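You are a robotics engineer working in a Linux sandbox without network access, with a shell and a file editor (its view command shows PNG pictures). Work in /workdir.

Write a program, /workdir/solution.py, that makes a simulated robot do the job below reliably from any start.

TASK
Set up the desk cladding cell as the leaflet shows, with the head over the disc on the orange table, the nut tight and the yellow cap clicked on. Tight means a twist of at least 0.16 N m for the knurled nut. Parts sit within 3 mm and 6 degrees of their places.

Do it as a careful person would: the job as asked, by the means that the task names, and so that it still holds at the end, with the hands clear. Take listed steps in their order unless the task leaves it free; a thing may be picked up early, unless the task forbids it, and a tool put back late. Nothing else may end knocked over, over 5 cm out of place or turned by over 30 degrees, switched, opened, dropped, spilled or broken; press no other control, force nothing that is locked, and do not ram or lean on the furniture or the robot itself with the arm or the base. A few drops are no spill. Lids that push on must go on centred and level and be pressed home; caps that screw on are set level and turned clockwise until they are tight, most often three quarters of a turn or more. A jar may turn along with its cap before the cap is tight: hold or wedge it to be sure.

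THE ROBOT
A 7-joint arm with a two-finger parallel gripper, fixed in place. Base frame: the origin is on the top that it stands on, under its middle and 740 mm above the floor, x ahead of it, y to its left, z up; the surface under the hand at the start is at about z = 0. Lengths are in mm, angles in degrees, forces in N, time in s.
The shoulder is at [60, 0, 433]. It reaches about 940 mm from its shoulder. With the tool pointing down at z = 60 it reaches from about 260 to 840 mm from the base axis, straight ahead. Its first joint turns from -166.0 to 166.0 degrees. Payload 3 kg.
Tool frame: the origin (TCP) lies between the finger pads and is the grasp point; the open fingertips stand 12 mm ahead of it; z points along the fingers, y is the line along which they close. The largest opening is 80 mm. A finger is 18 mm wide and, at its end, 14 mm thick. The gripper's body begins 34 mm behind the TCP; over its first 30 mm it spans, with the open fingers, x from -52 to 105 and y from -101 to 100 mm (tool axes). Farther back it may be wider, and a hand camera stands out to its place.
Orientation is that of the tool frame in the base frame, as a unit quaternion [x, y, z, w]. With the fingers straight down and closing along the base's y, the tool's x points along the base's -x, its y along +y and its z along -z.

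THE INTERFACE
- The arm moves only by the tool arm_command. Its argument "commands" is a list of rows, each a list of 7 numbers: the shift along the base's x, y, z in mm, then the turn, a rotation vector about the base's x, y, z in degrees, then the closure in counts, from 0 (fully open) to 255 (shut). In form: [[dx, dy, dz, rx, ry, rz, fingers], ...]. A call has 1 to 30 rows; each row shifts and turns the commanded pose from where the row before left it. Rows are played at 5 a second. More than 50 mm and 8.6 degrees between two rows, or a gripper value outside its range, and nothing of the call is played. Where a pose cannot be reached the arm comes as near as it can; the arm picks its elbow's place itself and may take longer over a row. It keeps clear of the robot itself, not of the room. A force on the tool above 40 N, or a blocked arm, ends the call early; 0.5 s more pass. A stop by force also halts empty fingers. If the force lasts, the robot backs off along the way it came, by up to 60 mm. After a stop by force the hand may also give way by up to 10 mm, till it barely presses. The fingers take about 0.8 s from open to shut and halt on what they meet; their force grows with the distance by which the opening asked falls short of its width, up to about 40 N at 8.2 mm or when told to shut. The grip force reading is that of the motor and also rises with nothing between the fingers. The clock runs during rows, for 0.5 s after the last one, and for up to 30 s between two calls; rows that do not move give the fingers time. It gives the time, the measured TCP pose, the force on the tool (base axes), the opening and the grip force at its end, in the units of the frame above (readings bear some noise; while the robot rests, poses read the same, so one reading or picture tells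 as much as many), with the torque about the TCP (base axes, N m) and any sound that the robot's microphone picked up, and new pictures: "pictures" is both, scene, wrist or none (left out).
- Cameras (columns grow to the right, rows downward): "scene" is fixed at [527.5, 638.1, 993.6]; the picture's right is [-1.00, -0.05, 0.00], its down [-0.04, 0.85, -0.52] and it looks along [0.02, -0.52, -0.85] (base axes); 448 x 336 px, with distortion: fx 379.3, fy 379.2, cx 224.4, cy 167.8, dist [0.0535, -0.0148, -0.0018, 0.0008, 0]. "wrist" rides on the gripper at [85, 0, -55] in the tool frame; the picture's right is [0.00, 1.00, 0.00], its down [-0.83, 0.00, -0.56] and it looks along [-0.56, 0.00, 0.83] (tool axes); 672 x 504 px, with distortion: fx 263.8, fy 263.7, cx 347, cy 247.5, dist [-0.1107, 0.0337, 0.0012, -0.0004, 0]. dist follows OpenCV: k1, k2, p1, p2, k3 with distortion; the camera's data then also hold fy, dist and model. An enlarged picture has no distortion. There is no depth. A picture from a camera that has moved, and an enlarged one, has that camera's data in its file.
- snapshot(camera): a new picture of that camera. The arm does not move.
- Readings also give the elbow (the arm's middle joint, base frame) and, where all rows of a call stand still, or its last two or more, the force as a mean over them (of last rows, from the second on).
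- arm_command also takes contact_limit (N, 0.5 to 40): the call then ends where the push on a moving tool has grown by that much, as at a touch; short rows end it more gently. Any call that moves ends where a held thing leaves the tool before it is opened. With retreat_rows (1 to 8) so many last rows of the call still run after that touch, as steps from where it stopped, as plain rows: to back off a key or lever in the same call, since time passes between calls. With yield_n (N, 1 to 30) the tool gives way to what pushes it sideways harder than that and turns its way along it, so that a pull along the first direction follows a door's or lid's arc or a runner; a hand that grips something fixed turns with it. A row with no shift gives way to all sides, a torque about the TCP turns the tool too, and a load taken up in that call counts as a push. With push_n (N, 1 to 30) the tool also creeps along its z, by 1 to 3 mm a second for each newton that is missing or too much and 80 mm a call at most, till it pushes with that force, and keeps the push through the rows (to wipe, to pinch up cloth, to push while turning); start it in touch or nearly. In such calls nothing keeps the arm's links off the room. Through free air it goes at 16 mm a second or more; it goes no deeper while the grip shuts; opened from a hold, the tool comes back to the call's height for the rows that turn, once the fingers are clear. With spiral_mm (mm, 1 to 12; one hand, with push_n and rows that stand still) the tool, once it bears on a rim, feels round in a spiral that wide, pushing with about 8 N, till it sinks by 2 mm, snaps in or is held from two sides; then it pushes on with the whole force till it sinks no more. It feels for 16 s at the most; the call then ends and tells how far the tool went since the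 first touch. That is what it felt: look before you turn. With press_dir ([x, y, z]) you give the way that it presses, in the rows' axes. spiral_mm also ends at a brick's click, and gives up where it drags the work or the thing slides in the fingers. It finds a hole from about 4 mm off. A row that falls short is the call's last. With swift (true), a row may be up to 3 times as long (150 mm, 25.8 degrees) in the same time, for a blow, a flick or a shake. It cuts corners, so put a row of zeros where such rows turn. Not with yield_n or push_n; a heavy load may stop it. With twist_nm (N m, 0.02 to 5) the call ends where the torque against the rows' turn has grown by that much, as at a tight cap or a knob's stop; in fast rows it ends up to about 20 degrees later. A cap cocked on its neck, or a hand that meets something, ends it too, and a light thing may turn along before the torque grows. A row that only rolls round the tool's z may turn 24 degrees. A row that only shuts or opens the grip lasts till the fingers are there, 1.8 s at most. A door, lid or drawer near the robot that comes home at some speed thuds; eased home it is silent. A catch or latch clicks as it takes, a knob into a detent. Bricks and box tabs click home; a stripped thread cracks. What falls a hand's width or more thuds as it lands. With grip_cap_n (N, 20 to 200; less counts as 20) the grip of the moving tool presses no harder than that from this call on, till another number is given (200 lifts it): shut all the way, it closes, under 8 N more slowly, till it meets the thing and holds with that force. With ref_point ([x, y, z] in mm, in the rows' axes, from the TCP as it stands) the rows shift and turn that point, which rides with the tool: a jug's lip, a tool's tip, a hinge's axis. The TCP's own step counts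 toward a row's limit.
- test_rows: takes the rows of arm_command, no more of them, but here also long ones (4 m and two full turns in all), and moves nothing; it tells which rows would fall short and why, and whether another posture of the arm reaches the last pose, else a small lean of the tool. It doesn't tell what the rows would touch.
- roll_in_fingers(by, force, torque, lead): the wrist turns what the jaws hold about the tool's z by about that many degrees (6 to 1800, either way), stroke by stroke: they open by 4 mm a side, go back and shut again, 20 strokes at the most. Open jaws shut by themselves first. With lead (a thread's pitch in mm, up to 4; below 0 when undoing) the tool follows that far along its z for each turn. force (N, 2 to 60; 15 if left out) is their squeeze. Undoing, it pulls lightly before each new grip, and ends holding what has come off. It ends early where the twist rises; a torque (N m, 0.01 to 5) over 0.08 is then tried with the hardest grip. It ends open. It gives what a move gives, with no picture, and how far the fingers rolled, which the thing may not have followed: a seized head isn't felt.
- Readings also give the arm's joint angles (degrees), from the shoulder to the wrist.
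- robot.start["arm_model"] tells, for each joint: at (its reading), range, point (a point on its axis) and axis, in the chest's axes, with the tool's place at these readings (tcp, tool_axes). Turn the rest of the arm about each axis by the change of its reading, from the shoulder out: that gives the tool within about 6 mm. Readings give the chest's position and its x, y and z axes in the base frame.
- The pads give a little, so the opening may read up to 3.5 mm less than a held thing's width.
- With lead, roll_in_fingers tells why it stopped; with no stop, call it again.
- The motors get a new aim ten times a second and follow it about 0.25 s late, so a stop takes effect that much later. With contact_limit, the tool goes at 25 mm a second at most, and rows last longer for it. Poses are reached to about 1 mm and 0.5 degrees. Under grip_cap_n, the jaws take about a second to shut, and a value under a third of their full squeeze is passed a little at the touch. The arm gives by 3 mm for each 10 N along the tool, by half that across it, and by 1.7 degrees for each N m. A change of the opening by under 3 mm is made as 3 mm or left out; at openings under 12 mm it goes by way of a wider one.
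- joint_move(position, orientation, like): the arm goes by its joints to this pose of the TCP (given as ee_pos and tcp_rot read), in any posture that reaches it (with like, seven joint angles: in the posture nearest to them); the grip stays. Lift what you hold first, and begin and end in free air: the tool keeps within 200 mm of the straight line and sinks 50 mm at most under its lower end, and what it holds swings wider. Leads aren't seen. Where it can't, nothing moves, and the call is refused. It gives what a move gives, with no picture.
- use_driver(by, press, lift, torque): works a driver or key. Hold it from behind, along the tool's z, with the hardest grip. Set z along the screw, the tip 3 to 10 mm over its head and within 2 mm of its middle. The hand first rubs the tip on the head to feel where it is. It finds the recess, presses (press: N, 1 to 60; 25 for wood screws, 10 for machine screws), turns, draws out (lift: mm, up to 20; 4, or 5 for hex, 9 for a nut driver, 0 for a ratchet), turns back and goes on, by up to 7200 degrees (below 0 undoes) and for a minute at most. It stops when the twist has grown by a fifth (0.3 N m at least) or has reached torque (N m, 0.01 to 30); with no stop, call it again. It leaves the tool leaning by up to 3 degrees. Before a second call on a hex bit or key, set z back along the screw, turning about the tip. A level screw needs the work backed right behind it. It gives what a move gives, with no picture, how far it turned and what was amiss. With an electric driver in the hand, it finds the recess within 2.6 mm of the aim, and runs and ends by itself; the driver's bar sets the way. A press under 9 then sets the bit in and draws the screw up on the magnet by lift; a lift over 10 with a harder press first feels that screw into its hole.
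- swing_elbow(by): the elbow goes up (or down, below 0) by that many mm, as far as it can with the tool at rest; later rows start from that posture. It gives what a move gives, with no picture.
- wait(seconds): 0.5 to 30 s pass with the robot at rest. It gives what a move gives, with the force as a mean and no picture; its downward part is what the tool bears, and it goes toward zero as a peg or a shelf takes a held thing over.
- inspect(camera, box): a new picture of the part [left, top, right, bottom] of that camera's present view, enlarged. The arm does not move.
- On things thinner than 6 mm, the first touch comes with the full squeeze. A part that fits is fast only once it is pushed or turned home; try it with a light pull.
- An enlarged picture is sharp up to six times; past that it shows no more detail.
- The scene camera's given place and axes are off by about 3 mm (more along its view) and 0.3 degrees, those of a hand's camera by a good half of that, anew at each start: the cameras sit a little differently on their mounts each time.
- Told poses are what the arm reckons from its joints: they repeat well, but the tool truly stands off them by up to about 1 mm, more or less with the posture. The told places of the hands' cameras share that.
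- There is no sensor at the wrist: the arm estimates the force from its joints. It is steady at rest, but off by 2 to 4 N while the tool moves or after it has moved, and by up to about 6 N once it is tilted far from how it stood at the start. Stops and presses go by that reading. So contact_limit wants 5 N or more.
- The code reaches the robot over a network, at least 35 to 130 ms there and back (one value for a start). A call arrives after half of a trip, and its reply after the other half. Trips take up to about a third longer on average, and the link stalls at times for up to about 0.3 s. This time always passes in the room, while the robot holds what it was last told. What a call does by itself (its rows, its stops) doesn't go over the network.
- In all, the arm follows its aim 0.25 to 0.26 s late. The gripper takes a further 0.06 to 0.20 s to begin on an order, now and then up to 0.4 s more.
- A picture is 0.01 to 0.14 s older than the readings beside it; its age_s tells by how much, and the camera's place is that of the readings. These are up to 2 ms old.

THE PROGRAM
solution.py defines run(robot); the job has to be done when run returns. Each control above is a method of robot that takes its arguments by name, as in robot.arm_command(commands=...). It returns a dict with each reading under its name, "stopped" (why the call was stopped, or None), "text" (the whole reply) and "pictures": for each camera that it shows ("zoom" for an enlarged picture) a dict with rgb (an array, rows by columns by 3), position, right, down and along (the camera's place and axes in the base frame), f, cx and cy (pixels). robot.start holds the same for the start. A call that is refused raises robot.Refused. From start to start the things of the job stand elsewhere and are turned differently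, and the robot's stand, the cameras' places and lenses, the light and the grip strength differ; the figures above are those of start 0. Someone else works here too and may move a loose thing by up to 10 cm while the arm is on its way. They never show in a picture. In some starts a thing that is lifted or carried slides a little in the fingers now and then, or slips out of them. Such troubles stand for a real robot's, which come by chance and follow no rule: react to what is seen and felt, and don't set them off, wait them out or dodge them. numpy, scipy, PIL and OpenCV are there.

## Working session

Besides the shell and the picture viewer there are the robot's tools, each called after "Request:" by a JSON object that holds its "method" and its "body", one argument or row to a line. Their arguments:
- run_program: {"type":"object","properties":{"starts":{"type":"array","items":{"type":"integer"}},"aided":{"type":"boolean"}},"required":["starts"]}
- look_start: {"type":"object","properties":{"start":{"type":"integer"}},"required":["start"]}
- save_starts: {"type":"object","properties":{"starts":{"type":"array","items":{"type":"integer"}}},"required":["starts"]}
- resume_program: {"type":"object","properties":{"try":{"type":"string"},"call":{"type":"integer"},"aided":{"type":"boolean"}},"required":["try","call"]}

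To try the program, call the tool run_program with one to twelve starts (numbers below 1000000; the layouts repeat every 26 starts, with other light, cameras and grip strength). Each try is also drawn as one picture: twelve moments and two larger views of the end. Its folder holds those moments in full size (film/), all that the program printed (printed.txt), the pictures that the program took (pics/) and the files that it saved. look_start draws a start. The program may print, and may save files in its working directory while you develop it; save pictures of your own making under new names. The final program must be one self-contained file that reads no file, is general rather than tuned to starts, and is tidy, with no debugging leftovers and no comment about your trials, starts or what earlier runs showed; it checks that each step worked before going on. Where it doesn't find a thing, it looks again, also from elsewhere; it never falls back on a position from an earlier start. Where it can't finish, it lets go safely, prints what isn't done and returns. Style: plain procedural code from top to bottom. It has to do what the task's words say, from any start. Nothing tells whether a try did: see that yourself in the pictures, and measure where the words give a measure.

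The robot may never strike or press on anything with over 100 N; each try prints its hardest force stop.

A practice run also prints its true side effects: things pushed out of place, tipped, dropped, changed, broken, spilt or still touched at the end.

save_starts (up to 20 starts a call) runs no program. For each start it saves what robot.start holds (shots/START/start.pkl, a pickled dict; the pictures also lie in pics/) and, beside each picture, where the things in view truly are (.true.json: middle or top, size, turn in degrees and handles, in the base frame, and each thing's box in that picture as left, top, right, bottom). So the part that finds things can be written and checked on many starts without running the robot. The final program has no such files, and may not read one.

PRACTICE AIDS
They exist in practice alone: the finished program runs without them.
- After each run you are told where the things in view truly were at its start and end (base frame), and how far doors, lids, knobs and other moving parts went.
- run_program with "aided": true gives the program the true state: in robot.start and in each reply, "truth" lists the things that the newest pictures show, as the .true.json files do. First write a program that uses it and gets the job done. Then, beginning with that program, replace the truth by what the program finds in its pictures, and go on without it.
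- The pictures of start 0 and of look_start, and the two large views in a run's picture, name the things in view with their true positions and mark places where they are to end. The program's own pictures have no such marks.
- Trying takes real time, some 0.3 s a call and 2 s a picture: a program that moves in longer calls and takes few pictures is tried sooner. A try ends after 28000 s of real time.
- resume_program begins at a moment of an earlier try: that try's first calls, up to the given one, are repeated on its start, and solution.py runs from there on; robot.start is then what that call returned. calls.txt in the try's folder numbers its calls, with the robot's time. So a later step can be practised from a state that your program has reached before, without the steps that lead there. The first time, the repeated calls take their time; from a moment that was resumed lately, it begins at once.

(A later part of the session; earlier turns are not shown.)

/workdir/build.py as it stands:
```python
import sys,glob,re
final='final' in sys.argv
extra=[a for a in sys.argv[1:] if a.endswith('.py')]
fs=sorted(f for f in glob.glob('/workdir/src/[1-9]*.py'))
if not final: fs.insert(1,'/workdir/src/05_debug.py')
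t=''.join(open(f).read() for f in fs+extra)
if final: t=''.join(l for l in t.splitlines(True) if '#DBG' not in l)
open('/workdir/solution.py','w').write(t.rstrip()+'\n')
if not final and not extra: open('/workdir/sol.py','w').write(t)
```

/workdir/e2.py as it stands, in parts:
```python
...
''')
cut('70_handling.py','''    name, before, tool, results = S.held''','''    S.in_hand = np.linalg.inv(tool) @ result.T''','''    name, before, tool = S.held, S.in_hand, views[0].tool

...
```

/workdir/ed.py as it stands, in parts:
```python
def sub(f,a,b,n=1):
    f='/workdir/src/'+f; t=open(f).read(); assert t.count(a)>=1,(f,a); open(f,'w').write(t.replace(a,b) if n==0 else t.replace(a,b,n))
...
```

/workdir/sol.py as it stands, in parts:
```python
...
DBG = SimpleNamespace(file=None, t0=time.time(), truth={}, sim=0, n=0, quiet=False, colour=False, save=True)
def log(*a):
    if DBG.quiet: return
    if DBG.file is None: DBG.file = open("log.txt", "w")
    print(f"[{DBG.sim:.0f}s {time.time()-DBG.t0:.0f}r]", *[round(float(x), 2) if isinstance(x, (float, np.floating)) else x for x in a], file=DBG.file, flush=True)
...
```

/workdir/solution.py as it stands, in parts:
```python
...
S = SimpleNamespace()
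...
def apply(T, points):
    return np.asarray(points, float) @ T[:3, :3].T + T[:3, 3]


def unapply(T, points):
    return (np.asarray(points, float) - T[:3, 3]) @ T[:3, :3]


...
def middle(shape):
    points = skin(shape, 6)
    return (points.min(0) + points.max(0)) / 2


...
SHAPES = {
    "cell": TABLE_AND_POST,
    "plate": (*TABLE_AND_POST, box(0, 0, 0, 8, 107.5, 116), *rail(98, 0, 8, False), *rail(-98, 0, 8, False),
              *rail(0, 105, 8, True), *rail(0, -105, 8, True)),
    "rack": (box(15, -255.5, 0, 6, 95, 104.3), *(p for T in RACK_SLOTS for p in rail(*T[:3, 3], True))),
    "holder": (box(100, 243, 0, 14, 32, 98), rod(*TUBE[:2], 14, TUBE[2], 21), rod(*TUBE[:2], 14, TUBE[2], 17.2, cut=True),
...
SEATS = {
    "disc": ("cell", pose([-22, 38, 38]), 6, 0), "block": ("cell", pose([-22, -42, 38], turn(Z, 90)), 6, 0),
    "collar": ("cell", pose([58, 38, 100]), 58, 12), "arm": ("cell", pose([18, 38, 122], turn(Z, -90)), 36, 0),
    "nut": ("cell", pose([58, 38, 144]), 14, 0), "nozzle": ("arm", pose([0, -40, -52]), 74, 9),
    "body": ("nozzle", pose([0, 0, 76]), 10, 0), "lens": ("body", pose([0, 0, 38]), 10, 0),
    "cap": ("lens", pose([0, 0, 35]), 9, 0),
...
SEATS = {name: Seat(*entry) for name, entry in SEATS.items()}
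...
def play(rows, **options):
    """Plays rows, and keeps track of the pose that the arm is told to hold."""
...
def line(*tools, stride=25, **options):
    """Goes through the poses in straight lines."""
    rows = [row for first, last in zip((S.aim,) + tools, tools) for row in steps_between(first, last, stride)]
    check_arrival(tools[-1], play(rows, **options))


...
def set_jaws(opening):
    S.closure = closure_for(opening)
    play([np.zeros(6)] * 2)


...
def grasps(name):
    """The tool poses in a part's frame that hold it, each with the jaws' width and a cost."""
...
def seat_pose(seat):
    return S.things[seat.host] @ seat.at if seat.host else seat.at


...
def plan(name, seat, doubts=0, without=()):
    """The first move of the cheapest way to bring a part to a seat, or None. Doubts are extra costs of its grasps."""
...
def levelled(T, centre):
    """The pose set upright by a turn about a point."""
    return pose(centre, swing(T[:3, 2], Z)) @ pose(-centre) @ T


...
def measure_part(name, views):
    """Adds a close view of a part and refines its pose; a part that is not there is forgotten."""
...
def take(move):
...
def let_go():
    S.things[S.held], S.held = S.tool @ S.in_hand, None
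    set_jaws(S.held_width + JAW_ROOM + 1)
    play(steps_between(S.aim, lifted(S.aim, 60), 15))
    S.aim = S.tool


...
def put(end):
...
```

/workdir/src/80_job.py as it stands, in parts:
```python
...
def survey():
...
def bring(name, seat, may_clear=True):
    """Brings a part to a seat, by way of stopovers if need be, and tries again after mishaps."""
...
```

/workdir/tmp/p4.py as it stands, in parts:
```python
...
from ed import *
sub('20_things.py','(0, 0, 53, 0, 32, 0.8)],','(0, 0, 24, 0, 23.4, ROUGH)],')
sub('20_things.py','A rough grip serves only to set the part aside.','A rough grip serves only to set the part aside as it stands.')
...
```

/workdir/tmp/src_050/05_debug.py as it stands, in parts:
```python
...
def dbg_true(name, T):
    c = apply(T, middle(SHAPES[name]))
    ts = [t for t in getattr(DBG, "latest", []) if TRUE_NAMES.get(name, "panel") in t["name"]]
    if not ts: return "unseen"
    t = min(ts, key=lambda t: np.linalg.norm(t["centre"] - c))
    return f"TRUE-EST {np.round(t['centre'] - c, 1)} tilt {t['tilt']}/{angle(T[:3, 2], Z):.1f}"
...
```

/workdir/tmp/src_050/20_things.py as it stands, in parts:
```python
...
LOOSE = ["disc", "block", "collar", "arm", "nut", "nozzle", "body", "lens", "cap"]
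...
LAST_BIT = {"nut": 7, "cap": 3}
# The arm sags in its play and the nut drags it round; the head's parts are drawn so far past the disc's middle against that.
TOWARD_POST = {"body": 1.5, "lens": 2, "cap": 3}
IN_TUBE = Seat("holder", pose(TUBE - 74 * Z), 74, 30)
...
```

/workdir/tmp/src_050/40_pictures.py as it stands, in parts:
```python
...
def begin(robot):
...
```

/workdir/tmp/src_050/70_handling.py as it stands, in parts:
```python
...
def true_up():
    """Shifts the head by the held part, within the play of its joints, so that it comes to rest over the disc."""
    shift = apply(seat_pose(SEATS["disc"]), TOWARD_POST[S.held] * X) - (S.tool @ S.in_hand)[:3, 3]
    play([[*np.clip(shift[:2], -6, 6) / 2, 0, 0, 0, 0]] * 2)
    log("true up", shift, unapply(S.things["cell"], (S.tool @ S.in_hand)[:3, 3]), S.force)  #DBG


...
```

```bash
cd /workdir; cp -r src tmp/src_051; cp solution.py tmp/solution_051.py
grep -nE "view [0-9]+|seated lens|part cap" runs/050_start400/log.txt | awk -F'[][]' '{split($2,a,"s"); if (a[1]>690 && a[1]<715) print}' | cut -c1-120
cat > tmp/exp1.txt <<'EOF'
move = plan("cap", SEATS["cap"], np.zeros(len(grasps("cap")[0]))); take(move); put(move.target)
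in_hand = S.in_hand.copy()
def go(x, y=0, n=2, by_aim=False):
    shift = apply(seat_pose(SEATS["disc"]), x * X + y * Y) - ((S.aim if by_aim else S.tool) @ S.in_hand)[:3, 3]
    play([[*np.clip(shift[:2], -8, 8) / n, 0, 0, 0, 0]] * n)
def report(tag):
    measure_part("lens", [])
    S.things["cap"] = seat_pose(SEATS["cap"])
    c = apply(S.things["lens"], middle(SHAPES["lens"]))
    t = [q["centre"] for k in ("nozzle", "body", "lens", "dust") for q in DBG.latest if k in q["name"]]
    log("RESULT", tag, unapply(S.things["cell"], c) - [-22, 38, 206], t)
report("first")
for k in range(24):
    variant = "ABCD"[k % 4]
    goal = levelled(S.things["cap"], S.things["cap"][:3, 3])
    tool = S.tool.copy(); tool[:3, 3] = goal[:3, 3] - tool[:3, :3] @ in_hand[:3, 3]
    line(tool); set_jaws(0); S.held, S.in_hand = "cap", in_hand
    go(-2.5, S.chance.uniform(-2, 2))
    if variant == "A": go(3)
    if variant == "B": go(3); go(0.5, n=3, by_aim=True)
    if variant == "C": go(3); go(-0.3, n=3, by_aim=True)
    if variant == "D": go(0.7, by_aim=True)
    log("  held at", unapply(S.things["cell"], (S.tool @ S.in_hand)[:3, 3]) - [-22, 38, 219], S.force)
    let_go()
    report(variant)
EOF
```

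```text
761:[695s 894r]       view 101
764:[695s 894r] seated lens 0.86 0.73 TRUE-EST [0.7 0.2 0.2] tilt 1/0.7
771:[704s 914r]       view 102
773:[704s 914r] part cap share 0.91 0.93 moved [ 0.44 -0.32 -0.12] [-0.32  0.35 -0.  ]
776:[707s 916r]       view 103
778:[707s 916r] part cap share 0.92 0.92 moved [-0.09 -0.02 -0.1 ] [-0.09  0.09  0.  ]
```

```bash
cd /workdir && python3 res.py 050_start400 101 "$(cat tmp/exp1.txt)"; grep -c . solution.py
```

```text
['333 694.6 s arm_command', '334 694.7 s inspect']
1695
```

Request:
{"method": "resume_program", "body": {
  "try": "050_start400",
  "call": 334,
  "aided": true
}}

```text
start 400: the program ran to its end; ended at 942 s after 216 calls; force stops 0; side effects: none; picture: runs/052_start400/film.png
truly, at the start (base frame, mm): workpiece disc middle [397.0, 470.0, 9.0], turned -131.0 degrees; small die block middle [568.0, 486.0, 12.0], turned -95.0 degrees; height collar middle [142.0, 379.0, 11.0], turned 36.0 degrees; head arm middle [266.0, 313.0, 11.0], turned 69.0 degrees; powder nozzle middle [392.0, 180.0, 43.0], turned -88.0 degrees; head body middle [68.0, 337.0, 24.0], turned 100.0 degrees; lens barrel middle [478.0, 142.0, 22.0], turned -113.0 degrees; green screen panel middle [833.0, 325.0, 69.0], turned 90.0 degrees; green screen panel middle [889.0, 325.0, 69.0], turned 90.0 degrees; green screen panel middle [777.0, 325.0, 69.0], turned 90.0 degrees; gold spatter guard middle [721.0, 325.0, 32.0], turned 90.0 degrees; knurled nut middle [389.0, 76.0, 8.0], turned 69.0 degrees; yellow dust cap middle [253.0, 234.0, 8.0], turned -37.0 degrees; leaflet middle [243.0, 631.0, 133.0], turned 1.0 degrees
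truly, at the end (base frame, mm): workpiece disc middle [512.0, 287.0, 47.0], turned 87.0 degrees; small die block middle [592.0, 288.0, 50.0], turned 0.0 degrees; height collar middle [512.0, 368.0, 111.0], turned 140.0 degrees; head arm middle [512.0, 328.0, 132.0], turned 0.0 degrees; powder nozzle middle [512.0, 289.0, 111.0], turned -91.0 degrees; head body middle [512.0, 288.0, 168.0], turned 59.0 degrees; lens barrel middle [512.0, 288.0, 204.0], turned 105.0 degrees; green screen panel middle [833.0, 325.0, 69.0], turned 90.0 degrees; green screen panel middle [889.0, 325.0, 69.0], turned 90.0 degrees; green screen panel middle [777.0, 325.0, 69.0], turned 90.0 degrees; gold spatter guard middle [721.0, 325.0, 32.0], turned 90.0 degrees; knurled nut middle [512.0, 368.0, 152.0], turned -52.0 degrees; yellow dust cap middle [512.0, 287.0, 226.0], turned 57.0 degrees
```

```bash
cd /workdir && grep -E "RESULT|held at" runs/052_start400/log.txt | sed 's/^\[[^]]*\]//' | paste - - | head -3 | cut -c1-220; for v in A B C D; do grep -B12 -E "RESULT $v" runs/052_start400/log.txt | grep -E "RESULT $v|held at" | sed 's/^\[[^]]*\]//' | paste - - | sed 's/\.0//g' | cut -c1-220; done
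```

```text
 RESULT first [ 0.23  0.66 -1.98] [[512.0, 289.0, 111.0], [512.0, 288.0, 168.0], [512.0, 288.0, 204.0], [512.0, 287.0, 226.0]]	   held at [ 1.7  -0.43 -1.82] [-1.  -3.4  1.8]
 RESULT A [ 0.07 -0.65 -1.58] [[512.0, 289.0, 111.0], [512.0, 288.0, 168.0], [513.0, 287.0, 204.0], [513.0, 287.0, 226.0]]	   held at [ 0.4   0.02 -1.92] [-0.2 -1.3  1.3]
 RESULT B [ 0.57 -0.31 -1.75] [[512.0, 289.0, 111.0], [512.0, 288.0, 168.0], [512.0, 288.0, 204.0], [512.0, 287.0, 226.0]]	   held at [ 0.13  0.31 -2.12] [-0.3 -0.3  3.1]
   held at [ 1.7  -0.43 -1.82] [-1.  -3.4  1.8]	 RESULT A [ 07 -0.65 -1.58] [[512, 289, 111], [512, 288, 168], [513, 287, 204], [513, 287, 226]]
   held at [ 1.51 -0.57 -1.12] [ 0.5 -2.1  2.7]	 RESULT A [ 0.12 -0.4  -1.99] [[513, 289, 111], [513, 288, 168], [513, 287, 204], [513, 287, 226]]
   held at [ 1.2  -0.43 -1.42] [-0.5 -3.6  2.5]	 RESULT A [-0.16 -0.51 -1.61] [[512, 289, 111], [512, 288, 168], [513, 287, 204], [513, 287, 226]]
   held at [ 1.66  0.21 -2.12] [-0.7 -2.2  5.3]	 RESULT A [ 0.5  -0.31 -1.68] [[512, 289, 111], [513, 288, 168], [513, 288, 204], [513, 287, 226]]
   held at [ 1.69 -0.26 -1.22] [-0.2 -4.8  3.5]	 RESULT A [ 0.63 -07 -1.6 ] [[512, 289, 111], [512, 288, 168], [512, 288, 204], [512, 287, 226]]
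   held at [ 26 -0.63 -1.32] [ 0.7 -3.5  2.6]	 RESULT A [ 0.61 -0.64 -1.5 ] [[512, 289, 111], [512, 288, 168], [513, 288, 204], [513, 287, 226]]
   held at [ 0.4   02 -1.92] [-0.2 -1.3  1.3]	 RESULT B [ 0.57 -0.31 -1.75] [[512, 289, 111], [512, 288, 168], [512, 288, 204], [512, 287, 226]]
   held at [ 1.41 -0.65 -1.22] [ 0.4 -3.2  5.3]	 RESULT B [ 0.71 -0.19 -2.15] [[512, 289, 111], [512, 288, 168], [512, 288, 204], [512, 287, 226]]
   held at [ 0.81 -0.25 -22] [ 2.2 -0.5  1.6]	 RESULT B [ 0.57 -0.15 -1.76] [[512, 289, 111], [512, 288, 168], [512, 288, 204], [512, 287, 226]]
   held at [ 0.94 -07 -1.71] [-0.1 -0.7  2.6]	 RESULT B [ 0.64  0.19 -1.83] [[512, 289, 111], [513, 289, 168], [512, 288, 204], [512, 288, 226]]
   held at [ 0.86 -0.21 -1.12] [1.  1.3 2.9]	 RESULT B [ 0.74 -0.24 -1.66] [[512, 289, 111], [512, 288, 168], [512, 288, 204], [512, 288, 226]]
   held at [ 0.76  0.37 -0.92] [ 0.3 -1.6  1. ]	 RESULT B [ 0.94  0.15 -1.64] [[512, 289, 111], [512, 289, 168], [512, 288, 204], [512, 288, 226]]
   held at [ 0.13  0.31 -2.12] [-0.3 -0.3  3.1]	 RESULT C [ 0.25  0.18 -1.64] [[512, 289, 111], [513, 288, 168], [512, 288, 204], [512, 287, 226]]
   held at [-08 -0.53 -1.92] [ 1.2 -1.6  2. ]	 RESULT C [ 0.17 -0.46 -1.58] [[512, 289, 111], [512, 288, 168], [513, 288, 204], [513, 287, 226]]
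   held at [ 0.33  0.11 -1.82] [ 1.4 -0.7  1.9]	 RESULT C [ 08 -0.48 -1.59] [[512, 289, 111], [512, 288, 168], [513, 287, 204], [513, 287, 226]]
   held at [ 0.92 -0.76 -1.61] [ 0.5 -2.2  3.1]	 RESULT C [ 0.7  -0.32 -1.8 ] [[512, 289, 111], [512, 288, 168], [513, 288, 204], [513, 288, 226]]
   held at [-09 -0.39 -1.32] [-2.4  0.7  2.4]	 RESULT C [ 0.25 -0.16 -1.35] [[512, 289, 111], [512, 289, 168], [512, 288, 204], [513, 287, 226]]
   held at [ 0.37 -0.7  -1.82] [ 1.3 -0.4  1.9]	 RESULT C [ 0.62 -0.63 -1.58] [[512, 289, 111], [512, 288, 168], [513, 288, 204], [513, 287, 226]]
   held at [ 0.2  -0.78 -1.42] [ 1.8 -1.5  3.7]	 RESULT D [ 0.65 -0.65 -1.63] [[512, 289, 111], [513, 288, 168], [513, 288, 204], [513, 287, 226]]
   held at [ 0.59 -0.74 -1.52] [ 0.3 -2.6  2. ]	 RESULT D [ 0.55 -0.25 -1.44] [[512, 289, 111], [512, 288, 168], [512, 288, 204], [512, 287, 226]]
   held at [ 0.59 -0.1  -2.12] [ 0.1 -2.7  3.7]	 RESULT D [-0.46 -0.52 -1.49] [[513, 288, 111], [513, 288, 168], [513, 287, 204], [513, 286, 226]]
   held at [ 0.36 -0.29 -2.12] [ 1.9 -2.1  2.2]	 RESULT D [ 0.49 -0.45 -1.54] [[512, 289, 111], [513, 288, 168], [513, 288, 204], [513, 287, 226]]
   held at [ 0.5  -0.31 -22] [ 0.2 -0.8  3.6]	 RESULT D [ 0.71 -0.19 -1.73] [[512, 289, 111], [512, 288, 168], [512, 288, 204], [512, 288, 226]]
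   held at [ 0.86 -0.53 -1.52] [-0.6 -1.4  2. ]	 RESULT D [ 0.59  02 -1.56] [[512, 289, 111], [512, 288, 168], [512, 288, 204], [512, 287, 226]]
```

```bash
cd /workdir && cat > tmp/exp2.py <<'EOF'


def run(robot):
    begin(robot)
    survey()
    for name in LOOSE[2:]:
        bring(name, SEATS[name])
    in_hand = S.in_hand.copy()
    def go(x, y=0, n=2, by_aim=False):
        shift = apply(seat_pose(SEATS["disc"]), x * X + y * Y) - ((S.aim if by_aim else S.tool) @ S.in_hand)[:3, 3]
        play([[*np.clip(shift[:2], -8, 8) / n, 0, 0, 0, 0]] * n)
    def report(tag):
        views = []
        measure_part("lens", views)
        S.things["cap"] = seat_pose(SEATS["cap"])
        c = apply(S.things["lens"], middle(SHAPES["lens"]))
        t = [q["centre"] for k in ("nozzle", "body", "lens", "dust") for q in DBG.latest if k in q["name"]]
        log("RESULT", tag, unapply(S.things["cell"], c) - [-22, 38, 206], t, dbg_true("lens", S.things["lens"]))
    log("RESULT cell", apply(S.things["cell"], [-22, 38, 0]))
    report("first")
    for k in range(12):
        variant = "ABEF"[k % 4]
        goal = levelled(S.things["cap"], S.things["cap"][:3, 3])
        tool = S.tool.copy(); tool[:3, 3] = goal[:3, 3] - tool[:3, :3] @ in_hand[:3, 3]
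        line(tool); set_jaws(0); S.held, S.in_hand = "cap", in_hand
        go(-2.5, S.chance.uniform(-2, 2))
        if variant == "A": go(3)
        if variant == "B": go(3); go(0.5, n=3, by_aim=True)
        if variant == "E": go(4.5); go(1.5, n=3, by_aim=True)
        if variant == "F": go(4.5)
        log("  held at", unapply(S.things["cell"], (S.tool @ S.in_hand)[:3, 3]) - [-22, 38, 219], S.force)
        let_go()
        report(variant)
EOF
python3 build.py tmp/exp2.py
```

```text
(no output)
```

Request:
{"method": "run_program", "body": {
  "starts": [155,158],
  "aided": true
}}

```text
start 155: the program ran to its end; ended at 578 s after 302 calls; force stops 0; side effects: none; picture: runs/053_start155/film.png
truly, at the start (base frame, mm): workpiece disc middle [452.0, 214.0, 9.0], turned 118.0 degrees; small die block middle [628.0, 219.0, 12.0], turned -143.0 degrees; height collar middle [816.0, 152.0, 11.0], turned 145.0 degrees; head arm middle [759.0, 288.0, 11.0], turned -62.0 degrees; powder nozzle middle [600.0, 292.0, 43.0], turned -37.0 degrees; head body middle [707.0, 102.0, 24.0], turned -125.0 degrees; lens barrel middle [681.0, 338.0, 22.0], turned 117.0 degrees; green screen panel middle [348.0, -112.0, 69.0], turned -45.0 degrees; green screen panel middle [308.0, -151.0, 69.0], turned -45.0 degrees; green screen panel middle [388.0, -72.0, 69.0], turned -45.0 degrees; gold spatter guard middle [427.0, -32.0, 32.0], turned -45.0 degrees; knurled nut middle [476.0, 301.0, 8.0], turned -116.0 degrees; yellow dust cap middle [629.0, 466.0, 8.0], turned 130.0 degrees
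truly, at the end (base frame, mm): workpiece disc middle [452.0, 214.0, 9.0], turned 118.0 degrees; small die block middle [628.0, 219.0, 12.0], turned -143.0 degrees; height collar middle [605.0, 85.0, 111.0], turned -30.0 degrees; head arm middle [577.0, 113.0, 132.0], turned -135.0 degrees; powder nozzle middle [549.0, 140.0, 111.0], turned -129.0 degrees; head body middle [548.0, 141.0, 168.0], turned -107.0 degrees; lens barrel middle [547.0, 142.0, 204.0], turned 68.0 degrees; green screen panel middle [348.0, -112.0, 69.0], turned -45.0 degrees; green screen panel middle [308.0, -151.0, 69.0], turned -45.0 degrees; green screen panel middle [388.0, -72.0, 69.0], turned -45.0 degrees; gold spatter guard middle [427.0, -32.0, 32.0], turned -45.0 degrees; knurled nut middle [605.0, 85.0, 152.0], turned -147.0 degrees; yellow dust cap middle [546.0, 142.0, 226.0], turned 114.0 degrees

start 158: the program ran to its end; ended at 567 s after 299 calls; force stops 0; side effects: none; picture: runs/053_start158/film.png
truly, at the start (base frame, mm): workpiece disc middle [402.0, -166.0, 9.0], turned -6.0 degrees; small die block middle [574.0, -287.0, 12.0], turned 97.0 degrees; height collar middle [693.0, -389.0, 11.0], turned -151.0 degrees; head arm middle [692.0, -130.0, 11.0], turned 156.0 degrees; powder nozzle middle [498.0, -250.0, 43.0], turned 4.0 degrees; head body middle [565.0, -487.0, 24.0], turned -104.0 degrees; lens barrel middle [437.0, -319.0, 22.0], turned -7.0 degrees; green screen panel middle [-33.0, -325.0, 69.0], turned -90.0 degrees; green screen panel middle [-89.0, -325.0, 69.0], turned -90.0 degrees; green screen panel middle [23.0, -325.0, 69.0], turned -90.0 degrees; gold spatter guard middle [79.0, -325.0, 32.0], turned -90.0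 degrees; knurled nut middle [648.0, -251.0, 8.0], turned 144.0 degrees; yellow dust cap middle [550.0, -158.0, 8.0], turned 143.0 degrees
truly, at the end (base frame, mm): workpiece disc middle [402.0, -166.0, 9.0], turned -6.0 degrees; small die block middle [574.0, -287.0, 12.0], turned 97.0 degrees; head arm middle [288.0, -328.0, 132.0], turned 180.0 degrees; powder nozzle middle [288.0, -289.0, 111.0], turned 67.0 degrees; head body middle [288.0, -287.0, 168.0], turned 77.0 degrees; lens barrel middle [289.0, -286.0, 204.0], turned -83.0 degrees; green screen panel middle [-33.0, -325.0, 69.0], turned -90.0 degrees; green screen panel middle [-89.0, -325.0, 69.0], turned -90.0 degrees; green screen panel middle [23.0, -325.0, 69.0], turned -90.0 degrees; gold spatter guard middle [79.0, -325.0, 32.0], turned -90.0 degrees; knurled nut middle [288.0, -368.0, 152.0], turned 106.0 degrees; yellow dust cap middle [289.0, -285.0, 226.0], turned -149.0 degrees
```

```bash
cd /workdir && for s in 155 158; do echo $s; grep -E "true up|RESULT (cell|first)" runs/053_start$s/log.txt | cut -c1-250; for v in A B E F; do grep -B14 -E "RESULT $v" runs/053_start$s/log.txt | grep -E "RESULT $v|held at" | sed 's/^\[[^]]*\]//' | paste - - | sed 's/\.0\([],]\)/\1/g' | cut -c1-240; done; done
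```

```text
155
[418s 412r] true up [   1.31   -1.9  -106.01] [-21.92  38.07 144.7 ] [-3.   4.4 -1.5]
[448s 450r] true up [   1.25   -2.36 -144.13] [-21.25  38.26 182.83] [-4.4  3.   2. ]
[483s 492r] true up [   3.7    -4.22 -179.51] [-20.12  38.24 218.01] [-0.4  3.9  3.6]
[485s 494r] RESULT cell [548.55 140.65   0.3 ]
[485s 495r] RESULT first [-2.79  0.32 -2.35] [[549.0, 141.0, 111.0], [548.0, 142.0, 168.0], [547.0, 143.0, 204.0], [547.0, 144.0, 226.0]] TRUE-EST [0.2 0.1 0.1] tilt 1/1.3
   held at [ 1.92 -0.05 -1.79] [-2.5  4.9  2.3]	 RESULT A [-1.23  0.15 -2.04] [[549, 141, 111], [549, 141, 168], [548, 142, 204], [548, 142, 226]] TRUE-EST [ 0.2  0.4 -0.3] tilt 1/1.3
   held at [ 2.98  0.43 -0.79] [-2.1  4.4  1.5]	 RESULT A [-2.8  -0.53 -2.21] [[549, 140, 111], [548, 142, 168], [546, 143, 204], [546, 143, 226]] TRUE-EST [-0.2  0.7 -0.1] tilt 1/1.4
   held at [ 2.48  0.86 -1.19] [-2.8  3.4  2.8]	 RESULT A [-1.93 -0.74 -2.08] [[549, 140, 111], [548, 141, 168], [547, 142, 204], [546, 143, 226]] TRUE-EST [ 0.3  0.5 -0.2] tilt 1/1.4
   held at [ 0.5   0.05 -1.39] [-0.8  0.3  0.3]	 RESULT B [-1.18 -0.14 -2.19] [[549, 141, 111], [548, 141, 168], [548, 142, 204], [548, 142, 226]] TRUE-EST [ 0.4  0.6 -0.1] tilt 1/1.4
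   held at [ 1.29  0.58 -1.79] [-0.8  1.3  3.1]	 RESULT B [-2.12 -0.67 -2.03] [[549, 140, 111], [548, 141, 168], [547, 142, 204], [547, 143, 226]] TRUE-EST [ 0.4  0.3 -0.3] tilt 1/1.4
   held at [ 0.45  0.53 -1.59] [-0.6  1.   3.6]	 RESULT B [-1.81  0.14 -2.11] [[549, 140, 111], [548, 142, 168], [548, 143, 204], [548, 143, 226]] TRUE-EST [ 0.6  1.  -0.2] tilt 1/1.5
   held at [ 2.01  0.42 -0.49] [-2.7  0.   2.1]	 RESULT E [-2.51  0.32 -2.02] [[549, 141, 111], [548, 142, 168], [547, 143, 204], [547, 144, 226]] TRUE-EST [ 0.   0.3 -0.3] tilt 1/1.4
   held at [ 1.54  0.23 -0.59] [-0.7  1.4  2. ]	 RESULT E [-1.61 -0.77 -2.22] [[549, 140, 111], [548, 142, 168], [547, 142, 204], [547, 142, 226]] TRUE-EST [ 0.1  0.8 -0.1] tilt 1/1.4
   held at [ 1.86  1.19 -0.79] [-2.2  0.9  2.7]	 RESULT E [-1.26 -0.02 -2.17] [[549, 141, 111], [549, 141, 168], [548, 142, 204], [548, 143, 226]] TRUE-EST [ 0.4  0.5 -0.1] tilt 1/1.5
   held at [ 4.03  0.26 -0.49] [-2.6  2.4  4.8]	 RESULT F [-2.22 -0.35 -2.17] [[549, 140, 111], [548, 141, 168], [547, 142, 204], [547, 143, 226]] TRUE-EST [ 0.3  0.  -0.1] tilt 1/1.5
   held at [ 3.86  0.51 -0.59] [-2.   2.5  2.5]	 RESULT F [-2.78 -0.54 -2.28] [[549, 140, 111], [547, 142, 168], [547, 143, 204], [546, 143, 226]] TRUE-EST [ 0.8  0.8 -0. ] tilt 1/1.5
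   held at [ 3.73  0.71 -0.79] [-1.9  3.9  3. ]	 RESULT F [-1.87 -1.16 -2.12] [[549, 140, 111], [548, 141, 168], [547, 142, 204], [546, 142, 226]] TRUE-EST [ 0.6  0.8 -0.2] tilt 1/1.4
158
[404s 412r] true up [  -1.13   -1.56 -106.47] [-21.27  38.26 144.47] [ 1.4  2.1 -2. ]
[435s 445r] true up [  -0.33   -2.49 -145.43] [-20.24  37.5  183.43] [1.4 1.4 0.7]
[469s 487r] true up [  -0.74   -4.43 -179.8 ] [-19.53  38.02 218.59] [0.8 0.8 2.3]
[472s 489r] RESULT cell [ 287.83 -287.77    0.03]
[472s 490r] RESULT first [-1.03  0.21 -1.87] [[288.0, -289.0, 111.0], [289.0, -288.0, 168.0], [288.0, -287.0, 204.0], [288.0, -287.0, 226.0]] TRUE-EST [-0.  -0.3 -0.2] tilt 1/1.1
   held at [ 2.22 -0.01 -1.41] [0.7 2.1 2.1]	 RESULT A [-1.15  0.56 -1.54] [[289, -289, 111], [289, -288, 168], [289, -287, 204], [289, -286, 226]] TRUE-EST [ 0.6 -0.4 -0.5] tilt 1/1.3
   held at [ 1.75 -0.02 -2.41] [0.7 2.2 1.4]	 RESULT A [-1.03  0.87 -1.85] [[289, -289, 111], [289, -288, 168], [289, -287, 204], [289, -287, 226]] TRUE-EST [ 0.3 -0.3 -0.2] tilt 1/1.2
   held at [ 1.75 -0.02 -1.61] [-0.3  3.   2. ]	 RESULT A [-0.47  0.69 -2.  ] [[289, -289, 111], [289, -288, 168], [289, -288, 204], [289, -287, 226]] TRUE-EST [ 0.5 -0.7 -0. ] tilt 1/1.3
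   held at [ 1.71  0.38 -1.91] [-1.7  1.2  3.4]	 RESULT B [-0.54  0.52 -1.76] [[289, -289, 111], [289, -288, 168], [289, -287, 204], [289, -287, 226]] TRUE-EST [ 0.6  0.2 -0.3] tilt 1/1.3
   held at [ 0.83 -0.58 -1.81] [ 1.4 -0.1  0.3]	 RESULT B [-0.24 -0.03 -1.79] [[289, -289, 111], [289, -288, 168], [288, -288, 204], [288, -287, 226]] TRUE-EST [ 0.2 -0.5 -0.2] tilt 1/1.3
   held at [ 0.27 -0.09 -1.31] [ 1.4 -0.3  3.1]	 RESULT B [-0.23  0.52 -1.82] [[289, -289, 111], [289, -288, 168], [288, -288, 204], [288, -287, 226]] TRUE-EST [-0.3 -0.5 -0.2] tilt 1/1.3
   held at [ 1.75  0.23 -1.21] [-1.4  0.8  2.9]	 RESULT E [-1.08  0.97 -1.75] [[289, -289, 111], [289, -288, 168], [289, -287, 204], [289, -286, 226]] TRUE-EST [ 0.2 -0.3 -0.3] tilt 1/1.3
   held at [ 2.24  0.8  -0.91] [0.2 0.8 2.1]	 RESULT E [-0.61  1.05 -1.64] [[289, -289, 111], [289, -288, 168], [289, -287, 204], [289, -287, 226]] TRUE-EST [ 0.1  0.2 -0.4] tilt 1/1.3
   held at [ 2.31  0.41 -1.21] [-0.3  0.2  3.6]	 RESULT E [-0.4   0.99 -1.93] [[289, -289, 111], [289, -288, 168], [289, -288, 204], [289, -287, 226]] TRUE-EST [ 0.2 -0.6 -0.1] tilt 1/1.3
   held at [ 3.72 -0.61 -0.61] [-1.8  3.3  5.2]	 RESULT F [-2.03  0.3  -1.97] [[288, -289, 111], [289, -287, 168], [288, -286, 204], [289, -286, 226]] TRUE-EST [-0.1 -0.3 -0.1] tilt 1/1.2
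   held at [ 3.78 -0.29 -2.31] [0.3 3.  3. ]	 RESULT F [-1.63  0.75 -1.6 ] [[289, -289, 111], [289, -288, 168], [289, -287, 204], [289, -286, 226]] TRUE-EST [ 0.4 -0.9 -0.4] tilt 1/1.3
   held at [ 3.94 -1.23 -1.51] [0.4 2.6 2. ]	 RESULT F [-2.05  0.61 -1.76] [[288, -289, 111], [288, -287, 168], [289, -286, 204], [289, -285, 226]] TRUE-EST [ 0.6 -0.3 -0.3] tilt 1/1.3
```

```bash
cd /workdir && grep -nE "view [0-9]+|seated nozzle|part body" runs/053_start155/log.txt | awk -F'[][]' '{split($2,a,"s"); if (a[1]>370 && a[1]<410) print}' | cut -c1-120
cat > tmp/exp3.txt <<'EOF'
TOWARD_POST.clear()
def go(x, y=0, n=2, by_aim=False):
    shift = apply(seat_pose(SEATS["disc"]), x * X + y * Y) - ((S.aim if by_aim else S.tool) @ S.in_hand)[:3, 3]
    play([[*np.clip(shift[:2], -8, 8) / n, 0, 0, 0, 0]] * n)
def report(tag, name):
    measure_part(name, [])
    c = apply(S.things[name], middle(SHAPES[name]))
    t = [q["centre"] for k in ("nozzle", "body", "lens", "dust") for q in DBG.latest if k in q["name"] and q["centre"][2] > 100]
    log("RESULT", tag, name, (unapply(S.things["cell"], c) - [-22, 38, 0])[:2], t, dbg_true(name, S.things[name]))
def regrip(name, in_hand):
    goal = levelled(S.things[name], S.things[name][:3, 3])
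    tool = S.tool.copy(); tool[:3, 3] = goal[:3, 3] - tool[:3, :3] @ in_hand[:3, 3]
    line(tool); set_jaws(0); S.held, S.in_hand = name, in_hand
def held():
    log("  held at", (unapply(S.things["cell"], (S.tool @ S.in_hand)[:3, 3]) - [-22, 38, 0])[:2], S.force)
bring("body", SEATS["body"]); in_hand = S.in_hand.copy(); report("first", "body")
for variant in "GIHGIHGIH":
    regrip("body", in_hand)
    go(-2, S.chance.uniform(-2, 2))
    if variant == "G": go(1.5)
    if variant == "H": go(2.5); go(1.0, n=3, by_aim=True)
    if variant == "I": go(1.0, by_aim=True)
    held(); let_go(); report(variant, "body")
bring("lens", SEATS["lens"]); in_hand = S.in_hand.copy(); report("first", "lens")
for variant in "JJKKJK":
    regrip("lens", in_hand)
    if variant == "J": go(0.5, by_aim=True)
    if variant == "K": go(1.5); go(0.3, n=3, by_aim=True)
    held(); let_go(); report(variant, "lens")
bring("cap", SEATS["cap"]); report("cap", "lens")
EOF
```

```text
301:[372s 358r]       view 47
302:[372s 359r]       view 48
324:[391s 376r]       view 49
327:[391s 376r] seated nozzle 0.63 1.32 TRUE-EST [0.7 0.7 1.5] tilt 1/1.3
332:[396s 382r]       view 50
334:[396s 382r] part body share 0.68 0.69 moved [ 0.41  0.97 -1.41] [-0.49  1.34 -0.05]
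336:[398s 385r]       view 51
338:[398s 385r] part body share 0.67 0.66 moved [-0.    0.11 -0.08] [-0.2   0.22 -0.01]
351:[407s 395r]       view 52
352:[407s 395r]       view 53
```

```bash
cd /workdir && python3 res.py 053_start155 49 "$(cat tmp/exp3.txt)"
```

```text
['136 390.9 s arm_command', '137 391.0 s inspect']
```

Request:
{"method": "resume_program", "body": {
  "try": "053_start155",
  "call": 137,
  "aided": true
}}

```text
start 155: the program ran to its end; ended at 608 s after 188 calls; force stops 0; side effects: none; picture: runs/054_start155/film.png
truly, at the start (base frame, mm): workpiece disc middle [452.0, 214.0, 9.0], turned 118.0 degrees; small die block middle [628.0, 219.0, 12.0], turned -143.0 degrees; height collar middle [816.0, 152.0, 11.0], turned 145.0 degrees; head arm middle [759.0, 288.0, 11.0], turned -62.0 degrees; powder nozzle middle [600.0, 292.0, 43.0], turned -37.0 degrees; head body middle [707.0, 102.0, 24.0], turned -125.0 degrees; lens barrel middle [681.0, 338.0, 22.0], turned 117.0 degrees; green screen panel middle [348.0, -112.0, 69.0], turned -45.0 degrees; green screen panel middle [308.0, -151.0, 69.0], turned -45.0 degrees; green screen panel middle [388.0, -72.0, 69.0], turned -45.0 degrees; gold spatter guard middle [427.0, -32.0, 32.0], turned -45.0 degrees; knurled nut middle [476.0, 301.0, 8.0], turned -116.0 degrees; yellow dust cap middle [629.0, 466.0, 8.0], turned 130.0 degrees
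truly, at the end (base frame, mm): workpiece disc middle [452.0, 214.0, 9.0], turned 118.0 degrees; small die block middle [628.0, 219.0, 12.0], turned -143.0 degrees; height collar middle [605.0, 85.0, 111.0], turned -30.0 degrees; head arm middle [577.0, 113.0, 132.0], turned -135.0 degrees; powder nozzle middle [549.0, 141.0, 111.0], turned -127.0 degrees; head body middle [549.0, 141.0, 168.0], turned -127.0 degrees; lens barrel middle [548.0, 142.0, 204.0], turned 86.0 degrees; green screen panel middle [348.0, -112.0, 69.0], turned -45.0 degrees; green screen panel middle [308.0, -151.0, 69.0], turned -45.0 degrees; green screen panel middle [388.0, -72.0, 69.0], turned -45.0 degrees; gold spatter guard middle [427.0, -32.0, 32.0], turned -45.0 degrees; knurled nut middle [605.0, 85.0, 152.0], turned -147.0 degrees; yellow dust cap middle [548.0, 142.0, 226.0], turned -138.0 degrees
```

```bash
cd /workdir && grep -E "RESULT|held at" runs/054_start155/log.txt | sed 's/^\[[^]]*\]//' | awk '/held at/{h=$0; next}{print h, $0; h=""}' | sed 's/\.0\([],]\)/\1/g' | cut -c1-240
```

```text
  RESULT first body [-1.53  3.31] [[550, 142, 111], [549, 143, 168]] TRUE-EST [-0.8 -1.1  0.5] tilt 1/1.7
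   held at [-0.17 -0.03] [-2.3  3.8  0.1]  RESULT G body [-0.67  0.03] [[548, 140, 111], [547, 140, 168]] TRUE-EST [-1.1 -1.1  0.4] tilt 1/0.8
   held at [0.44 0.36] [-2.3  2.4  1.6]  RESULT I body [-0.29  0.87] [[548, 140, 111], [548, 141, 168]] TRUE-EST [-1.  -0.5  0.4] tilt 1/0.9
   held at [ 0.37 -0.11] [-2.1  0.4 -0.6]  RESULT H body [-0.48  0.18] [[548, 140, 111], [547, 140, 168]] TRUE-EST [-1.3 -1.1  0.6] tilt 1/1.0
   held at [-0.05 -0.81] [-1.7  3.5  1.8]  RESULT G body [-0.67 -0.61] [[548, 140, 112], [547, 140, 169]] TRUE-EST [-0.6 -0.7  1.5] tilt 1/0.7
   held at [0.26 0.82] [-2.6  2.5  0.6]  RESULT I body [-0.4   1.07] [[548, 140, 111], [548, 141, 168]] TRUE-EST [-1.  -0.7  0.4] tilt 1/1.1
   held at [0.97 0.29] [-0.7  3.2  0.9]  RESULT H body [-0.05  0.43] [[549, 140, 111], [548, 140, 168]] TRUE-EST [-0.8 -1.   0.3] tilt 1/1.0
   held at [0.26 0.28] [-0.6  2.9  0.6]  RESULT G body [-0.38  0.17] [[548, 140, 111], [547, 140, 168]] TRUE-EST [-1.4 -1.   0.5] tilt 1/1.0
   held at [ 0.19 -0.07] [ 0.   2.7 -0.1]  RESULT I body [-0.33  0.42] [[548, 140, 111], [548, 140, 168]] TRUE-EST [-0.6 -1.2  0.6] tilt 1/1.0
   held at [ 0.89 -0.04] [-3.3  3.3  0.9]  RESULT H body [-0.37  0.75] [[548, 140, 111], [548, 140, 168]] TRUE-EST [-0.8 -1.5  0.7] tilt 1/0.9
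  RESULT first lens [-3.8   0.24] [[548, 140, 111], [548, 141, 168], [547, 142, 204]] TRUE-EST [ 1.  -1.5  0.1] tilt 1/1.4
   held at [-0.69  0.35] [-3.2  3.7  1.5]  RESULT J lens [-2.15  0.03] [[549, 140, 111], [548, 141, 168], [548, 141, 204]] TRUE-EST [ 1.  -1.2  0. ] tilt 1/1.3
   held at [-0.87  0.31] [-2.5  4.   0.1]  RESULT J lens [-2.35  0.07] [[549, 140, 111], [548, 141, 168], [548, 141, 204]] TRUE-EST [ 1.1 -1.4 -0.1] tilt 1/1.3
   held at [-0.47  0.67] [-2.8  2.2  2.2]  RESULT K lens [-2.32 -0.14] [[549, 140, 111], [548, 141, 168], [548, 141, 204]] TRUE-EST [ 1.2 -1.2  0.2] tilt 1/1.3
   held at [-0.61  0.53] [-1.2  3.2  0.5]  RESULT K lens [-2.49  0.49] [[549, 140, 111], [549, 141, 168], [548, 141, 204]] TRUE-EST [ 0.9 -1.8  0.3] tilt 1/1.7
   held at [-0.8  -0.15] [-4.5  4.2  1.7]  RESULT J lens [-2.11  0.64] [[549, 140, 111], [549, 141, 168], [549, 141, 204]] TRUE-EST [ 1.5 -1.6  0.1] tilt 1/1.3
   held at [-0.15  0.26] [-2.9  3.6  1.3]  RESULT K lens [-2.13  0.85] [[549, 141, 111], [549, 141, 168], [549, 141, 204]] TRUE-EST [ 1.4 -1.8 -0.1] tilt 1/1.6
  RESULT cap lens [-2.95  0.34] [[549, 141, 111], [549, 141, 168], [548, 142, 204], [548, 142, 226]] TRUE-EST [ 1.3 -1.  -0. ] tilt 1/1.4
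```

```bash
cd /workdir && cat > tmp/e1.py <<'EOF'
from ed import sub
sub('20_things.py', '''are drawn so far past the disc's middle against that.
TOWARD_POST = {"body": 1.5, "lens": 2, "cap": 3}''', '''are left so far past the disc's middle against that.
TOWARD_POST = {"body": 1, "lens": 0.6}''')
sub('70_handling.py', '''    """Shifts the head by the held part, within the play of its joints, so that it comes to rest over the disc."""
    shift = apply(seat_pose(SEATS["disc"]), TOWARD_POST[S.held] * X) - (S.tool @ S.in_hand)[:3, 3]
    play([[*np.clip(shift[:2], -6, 6) / 2, 0, 0, 0, 0]] * 2)
    log("true up", shift, unapply(S.things["cell"], (S.tool @ S.in_hand)[:3, 3]), S.force)  #DBG
''', '''    """Draws the head over the disc by the held part, within the play of its joints, and lets it settle back gently."""
    for tool, beyond in ("tool", 1.2), ("aim", 0):
        shift = apply(seat_pose(SEATS["disc"]), (TOWARD_POST[S.held] + beyond) * X) - (getattr(S, tool) @ S.in_hand)[:3, 3]
        play([[*np.clip(shift[:2], -6, 6) / 3, 0, 0, 0, 0]] * 3)
        log("true up", shift, unapply(S.things["cell"], (S.tool @ S.in_hand)[:3, 3]), S.force)  #DBG
''')
sub('70_handling.py', '''    for tool, beyond in ("tool", 1.2), ("aim", 0):
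        shift = apply(seat_pose(SEATS["disc"]), (TOWARD_POST[S.held] + beyond) * X) - (getattr(S, tool) @ S.in_hand)[:3, 3]
''', '''    for beyond in 1.2, 0:
        tool = S.tool if beyond else S.aim
        shift = apply(seat_pose(SEATS["disc"]), (TOWARD_POST[S.held] + beyond) * X) - (tool @ S.in_hand)[:3, 3]
''')
EOF
PYTHONPATH=. python3 tmp/e1.py && cat > tmp/exp4.py <<'EOF'


def run(robot):
    begin(robot)
    survey()
    def report(tag, name):
        measure_part(name, [])
        c = apply(S.things[name], middle(SHAPES[name]))
        t = [q["centre"] for k in ("nozzle", "body", "lens", "dust") for q in DBG.latest if k in q["name"] and q["centre"][2] > 100]
        log("RESULT", tag, name, (unapply(S.things["cell"], c) - [-22, 38, 0])[:2], t, dbg_true(name, S.things[name]))
    for name in LOOSE[2:]:
        bring(name, SEATS[name])
        if name in ("body", "lens", "cap"):
            report(name, "lens" if name == "cap" else name)
EOF
python3 build.py tmp/exp4.py; python3 vw.py 050_start396 64 65 66
```

```text
(504, 672, 3)
```

Request:
{"method": "run_program", "body": {
  "starts": [155,158],
  "aided": true
}}

```text
start 155: the program ran to its end; ended at 849 s after 334 calls; force stops 0; side effects: none; picture: runs/055_start155/film.png
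truly, at the start (base frame, mm): workpiece disc middle [452.0, 214.0, 9.0], turned 118.0 degrees; small die block middle [628.0, 219.0, 12.0], turned -143.0 degrees; height collar middle [816.0, 152.0, 11.0], turned 145.0 degrees; head arm middle [759.0, 288.0, 11.0], turned -62.0 degrees; powder nozzle middle [600.0, 292.0, 43.0], turned -37.0 degrees; head body middle [707.0, 102.0, 24.0], turned -125.0 degrees; lens barrel middle [681.0, 338.0, 22.0], turned 117.0 degrees; green screen panel middle [348.0, -112.0, 69.0], turned -45.0 degrees; green screen panel middle [308.0, -151.0, 69.0], turned -45.0 degrees; green screen panel middle [388.0, -72.0, 69.0], turned -45.0 degrees; gold spatter guard middle [427.0, -32.0, 32.0], turned -45.0 degrees; knurled nut middle [476.0, 301.0, 8.0], turned -116.0 degrees; yellow dust cap middle [629.0, 466.0, 8.0], turned 130.0 degrees
truly, at the end (base frame, mm): workpiece disc middle [452.0, 214.0, 9.0], turned 118.0 degrees; small die block middle [628.0, 219.0, 12.0], turned -143.0 degrees; height collar middle [605.0, 85.0, 111.0], turned -60.0 degrees; head arm middle [577.0, 113.0, 132.0], turned -135.0 degrees; powder nozzle middle [549.0, 141.0, 111.0], turned -129.0 degrees; head body middle [548.0, 141.0, 168.0], turned -109.0 degrees; lens barrel middle [547.0, 142.0, 204.0], turned 71.0 degrees; green screen panel middle [348.0, -112.0, 69.0], turned -45.0 degrees; green screen panel middle [308.0, -151.0, 69.0], turned -45.0 degrees; green screen panel middle [388.0, -72.0, 69.0], turned -45.0 degrees; gold spatter guard middle [427.0, -32.0, 32.0], turned -45.0 degrees; knurled nut middle [605.0, 85.0, 152.0], turned -147.0 degrees; yellow dust cap middle [547.0, 142.0, 226.0], turned -110.0 degrees

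start 158: the program ran to its end; ended at 468 s after 212 calls; force stops 0; side effects: none; picture: runs/055_start158/film.png
truly, at the start (base frame, mm): workpiece disc middle [402.0, -166.0, 9.0], turned -6.0 degrees; small die block middle [574.0, -287.0, 12.0], turned 97.0 degrees; height collar middle [693.0, -389.0, 11.0], turned -151.0 degrees; head arm middle [692.0, -130.0, 11.0], turned 156.0 degrees; powder nozzle middle [498.0, -250.0, 43.0], turned 4.0 degrees; head body middle [565.0, -487.0, 24.0], turned -104.0 degrees; lens barrel middle [437.0, -319.0, 22.0], turned -7.0 degrees; green screen panel middle [-33.0, -325.0, 69.0], turned -90.0 degrees; green screen panel middle [-89.0, -325.0, 69.0], turned -90.0 degrees; green screen panel middle [23.0, -325.0, 69.0], turned -90.0 degrees; gold spatter guard middle [79.0, -325.0, 32.0], turned -90.0 degrees; knurled nut middle [648.0, -251.0, 8.0], turned 144.0 degrees; yellow dust cap middle [550.0, -158.0, 8.0], turned 143.0 degrees
truly, at the end (base frame, mm): workpiece disc middle [402.0, -166.0, 9.0], turned -6.0 degrees; small die block middle [574.0, -287.0, 12.0], turned 97.0 degrees; head arm middle [288.0, -328.0, 132.0], turned -180.0 degrees; powder nozzle middle [288.0, -289.0, 111.0], turned 62.0 degrees; head body middle [288.0, -288.0, 168.0], turned 5.0 degrees; lens barrel middle [288.0, -288.0, 204.0], turned -79.0 degrees; green screen panel middle [-33.0, -325.0, 69.0], turned -90.0 degrees; green screen panel middle [-89.0, -325.0, 69.0], turned -90.0 degrees; green screen panel middle [23.0, -325.0, 69.0], turned -90.0 degrees; gold spatter guard middle [79.0, -325.0, 32.0], turned -90.0 degrees; knurled nut middle [288.0, -368.0, 152.0], turned 128.0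 degrees; yellow dust cap middle [288.0, -287.0, 226.0], turned -161.0 degrees
```

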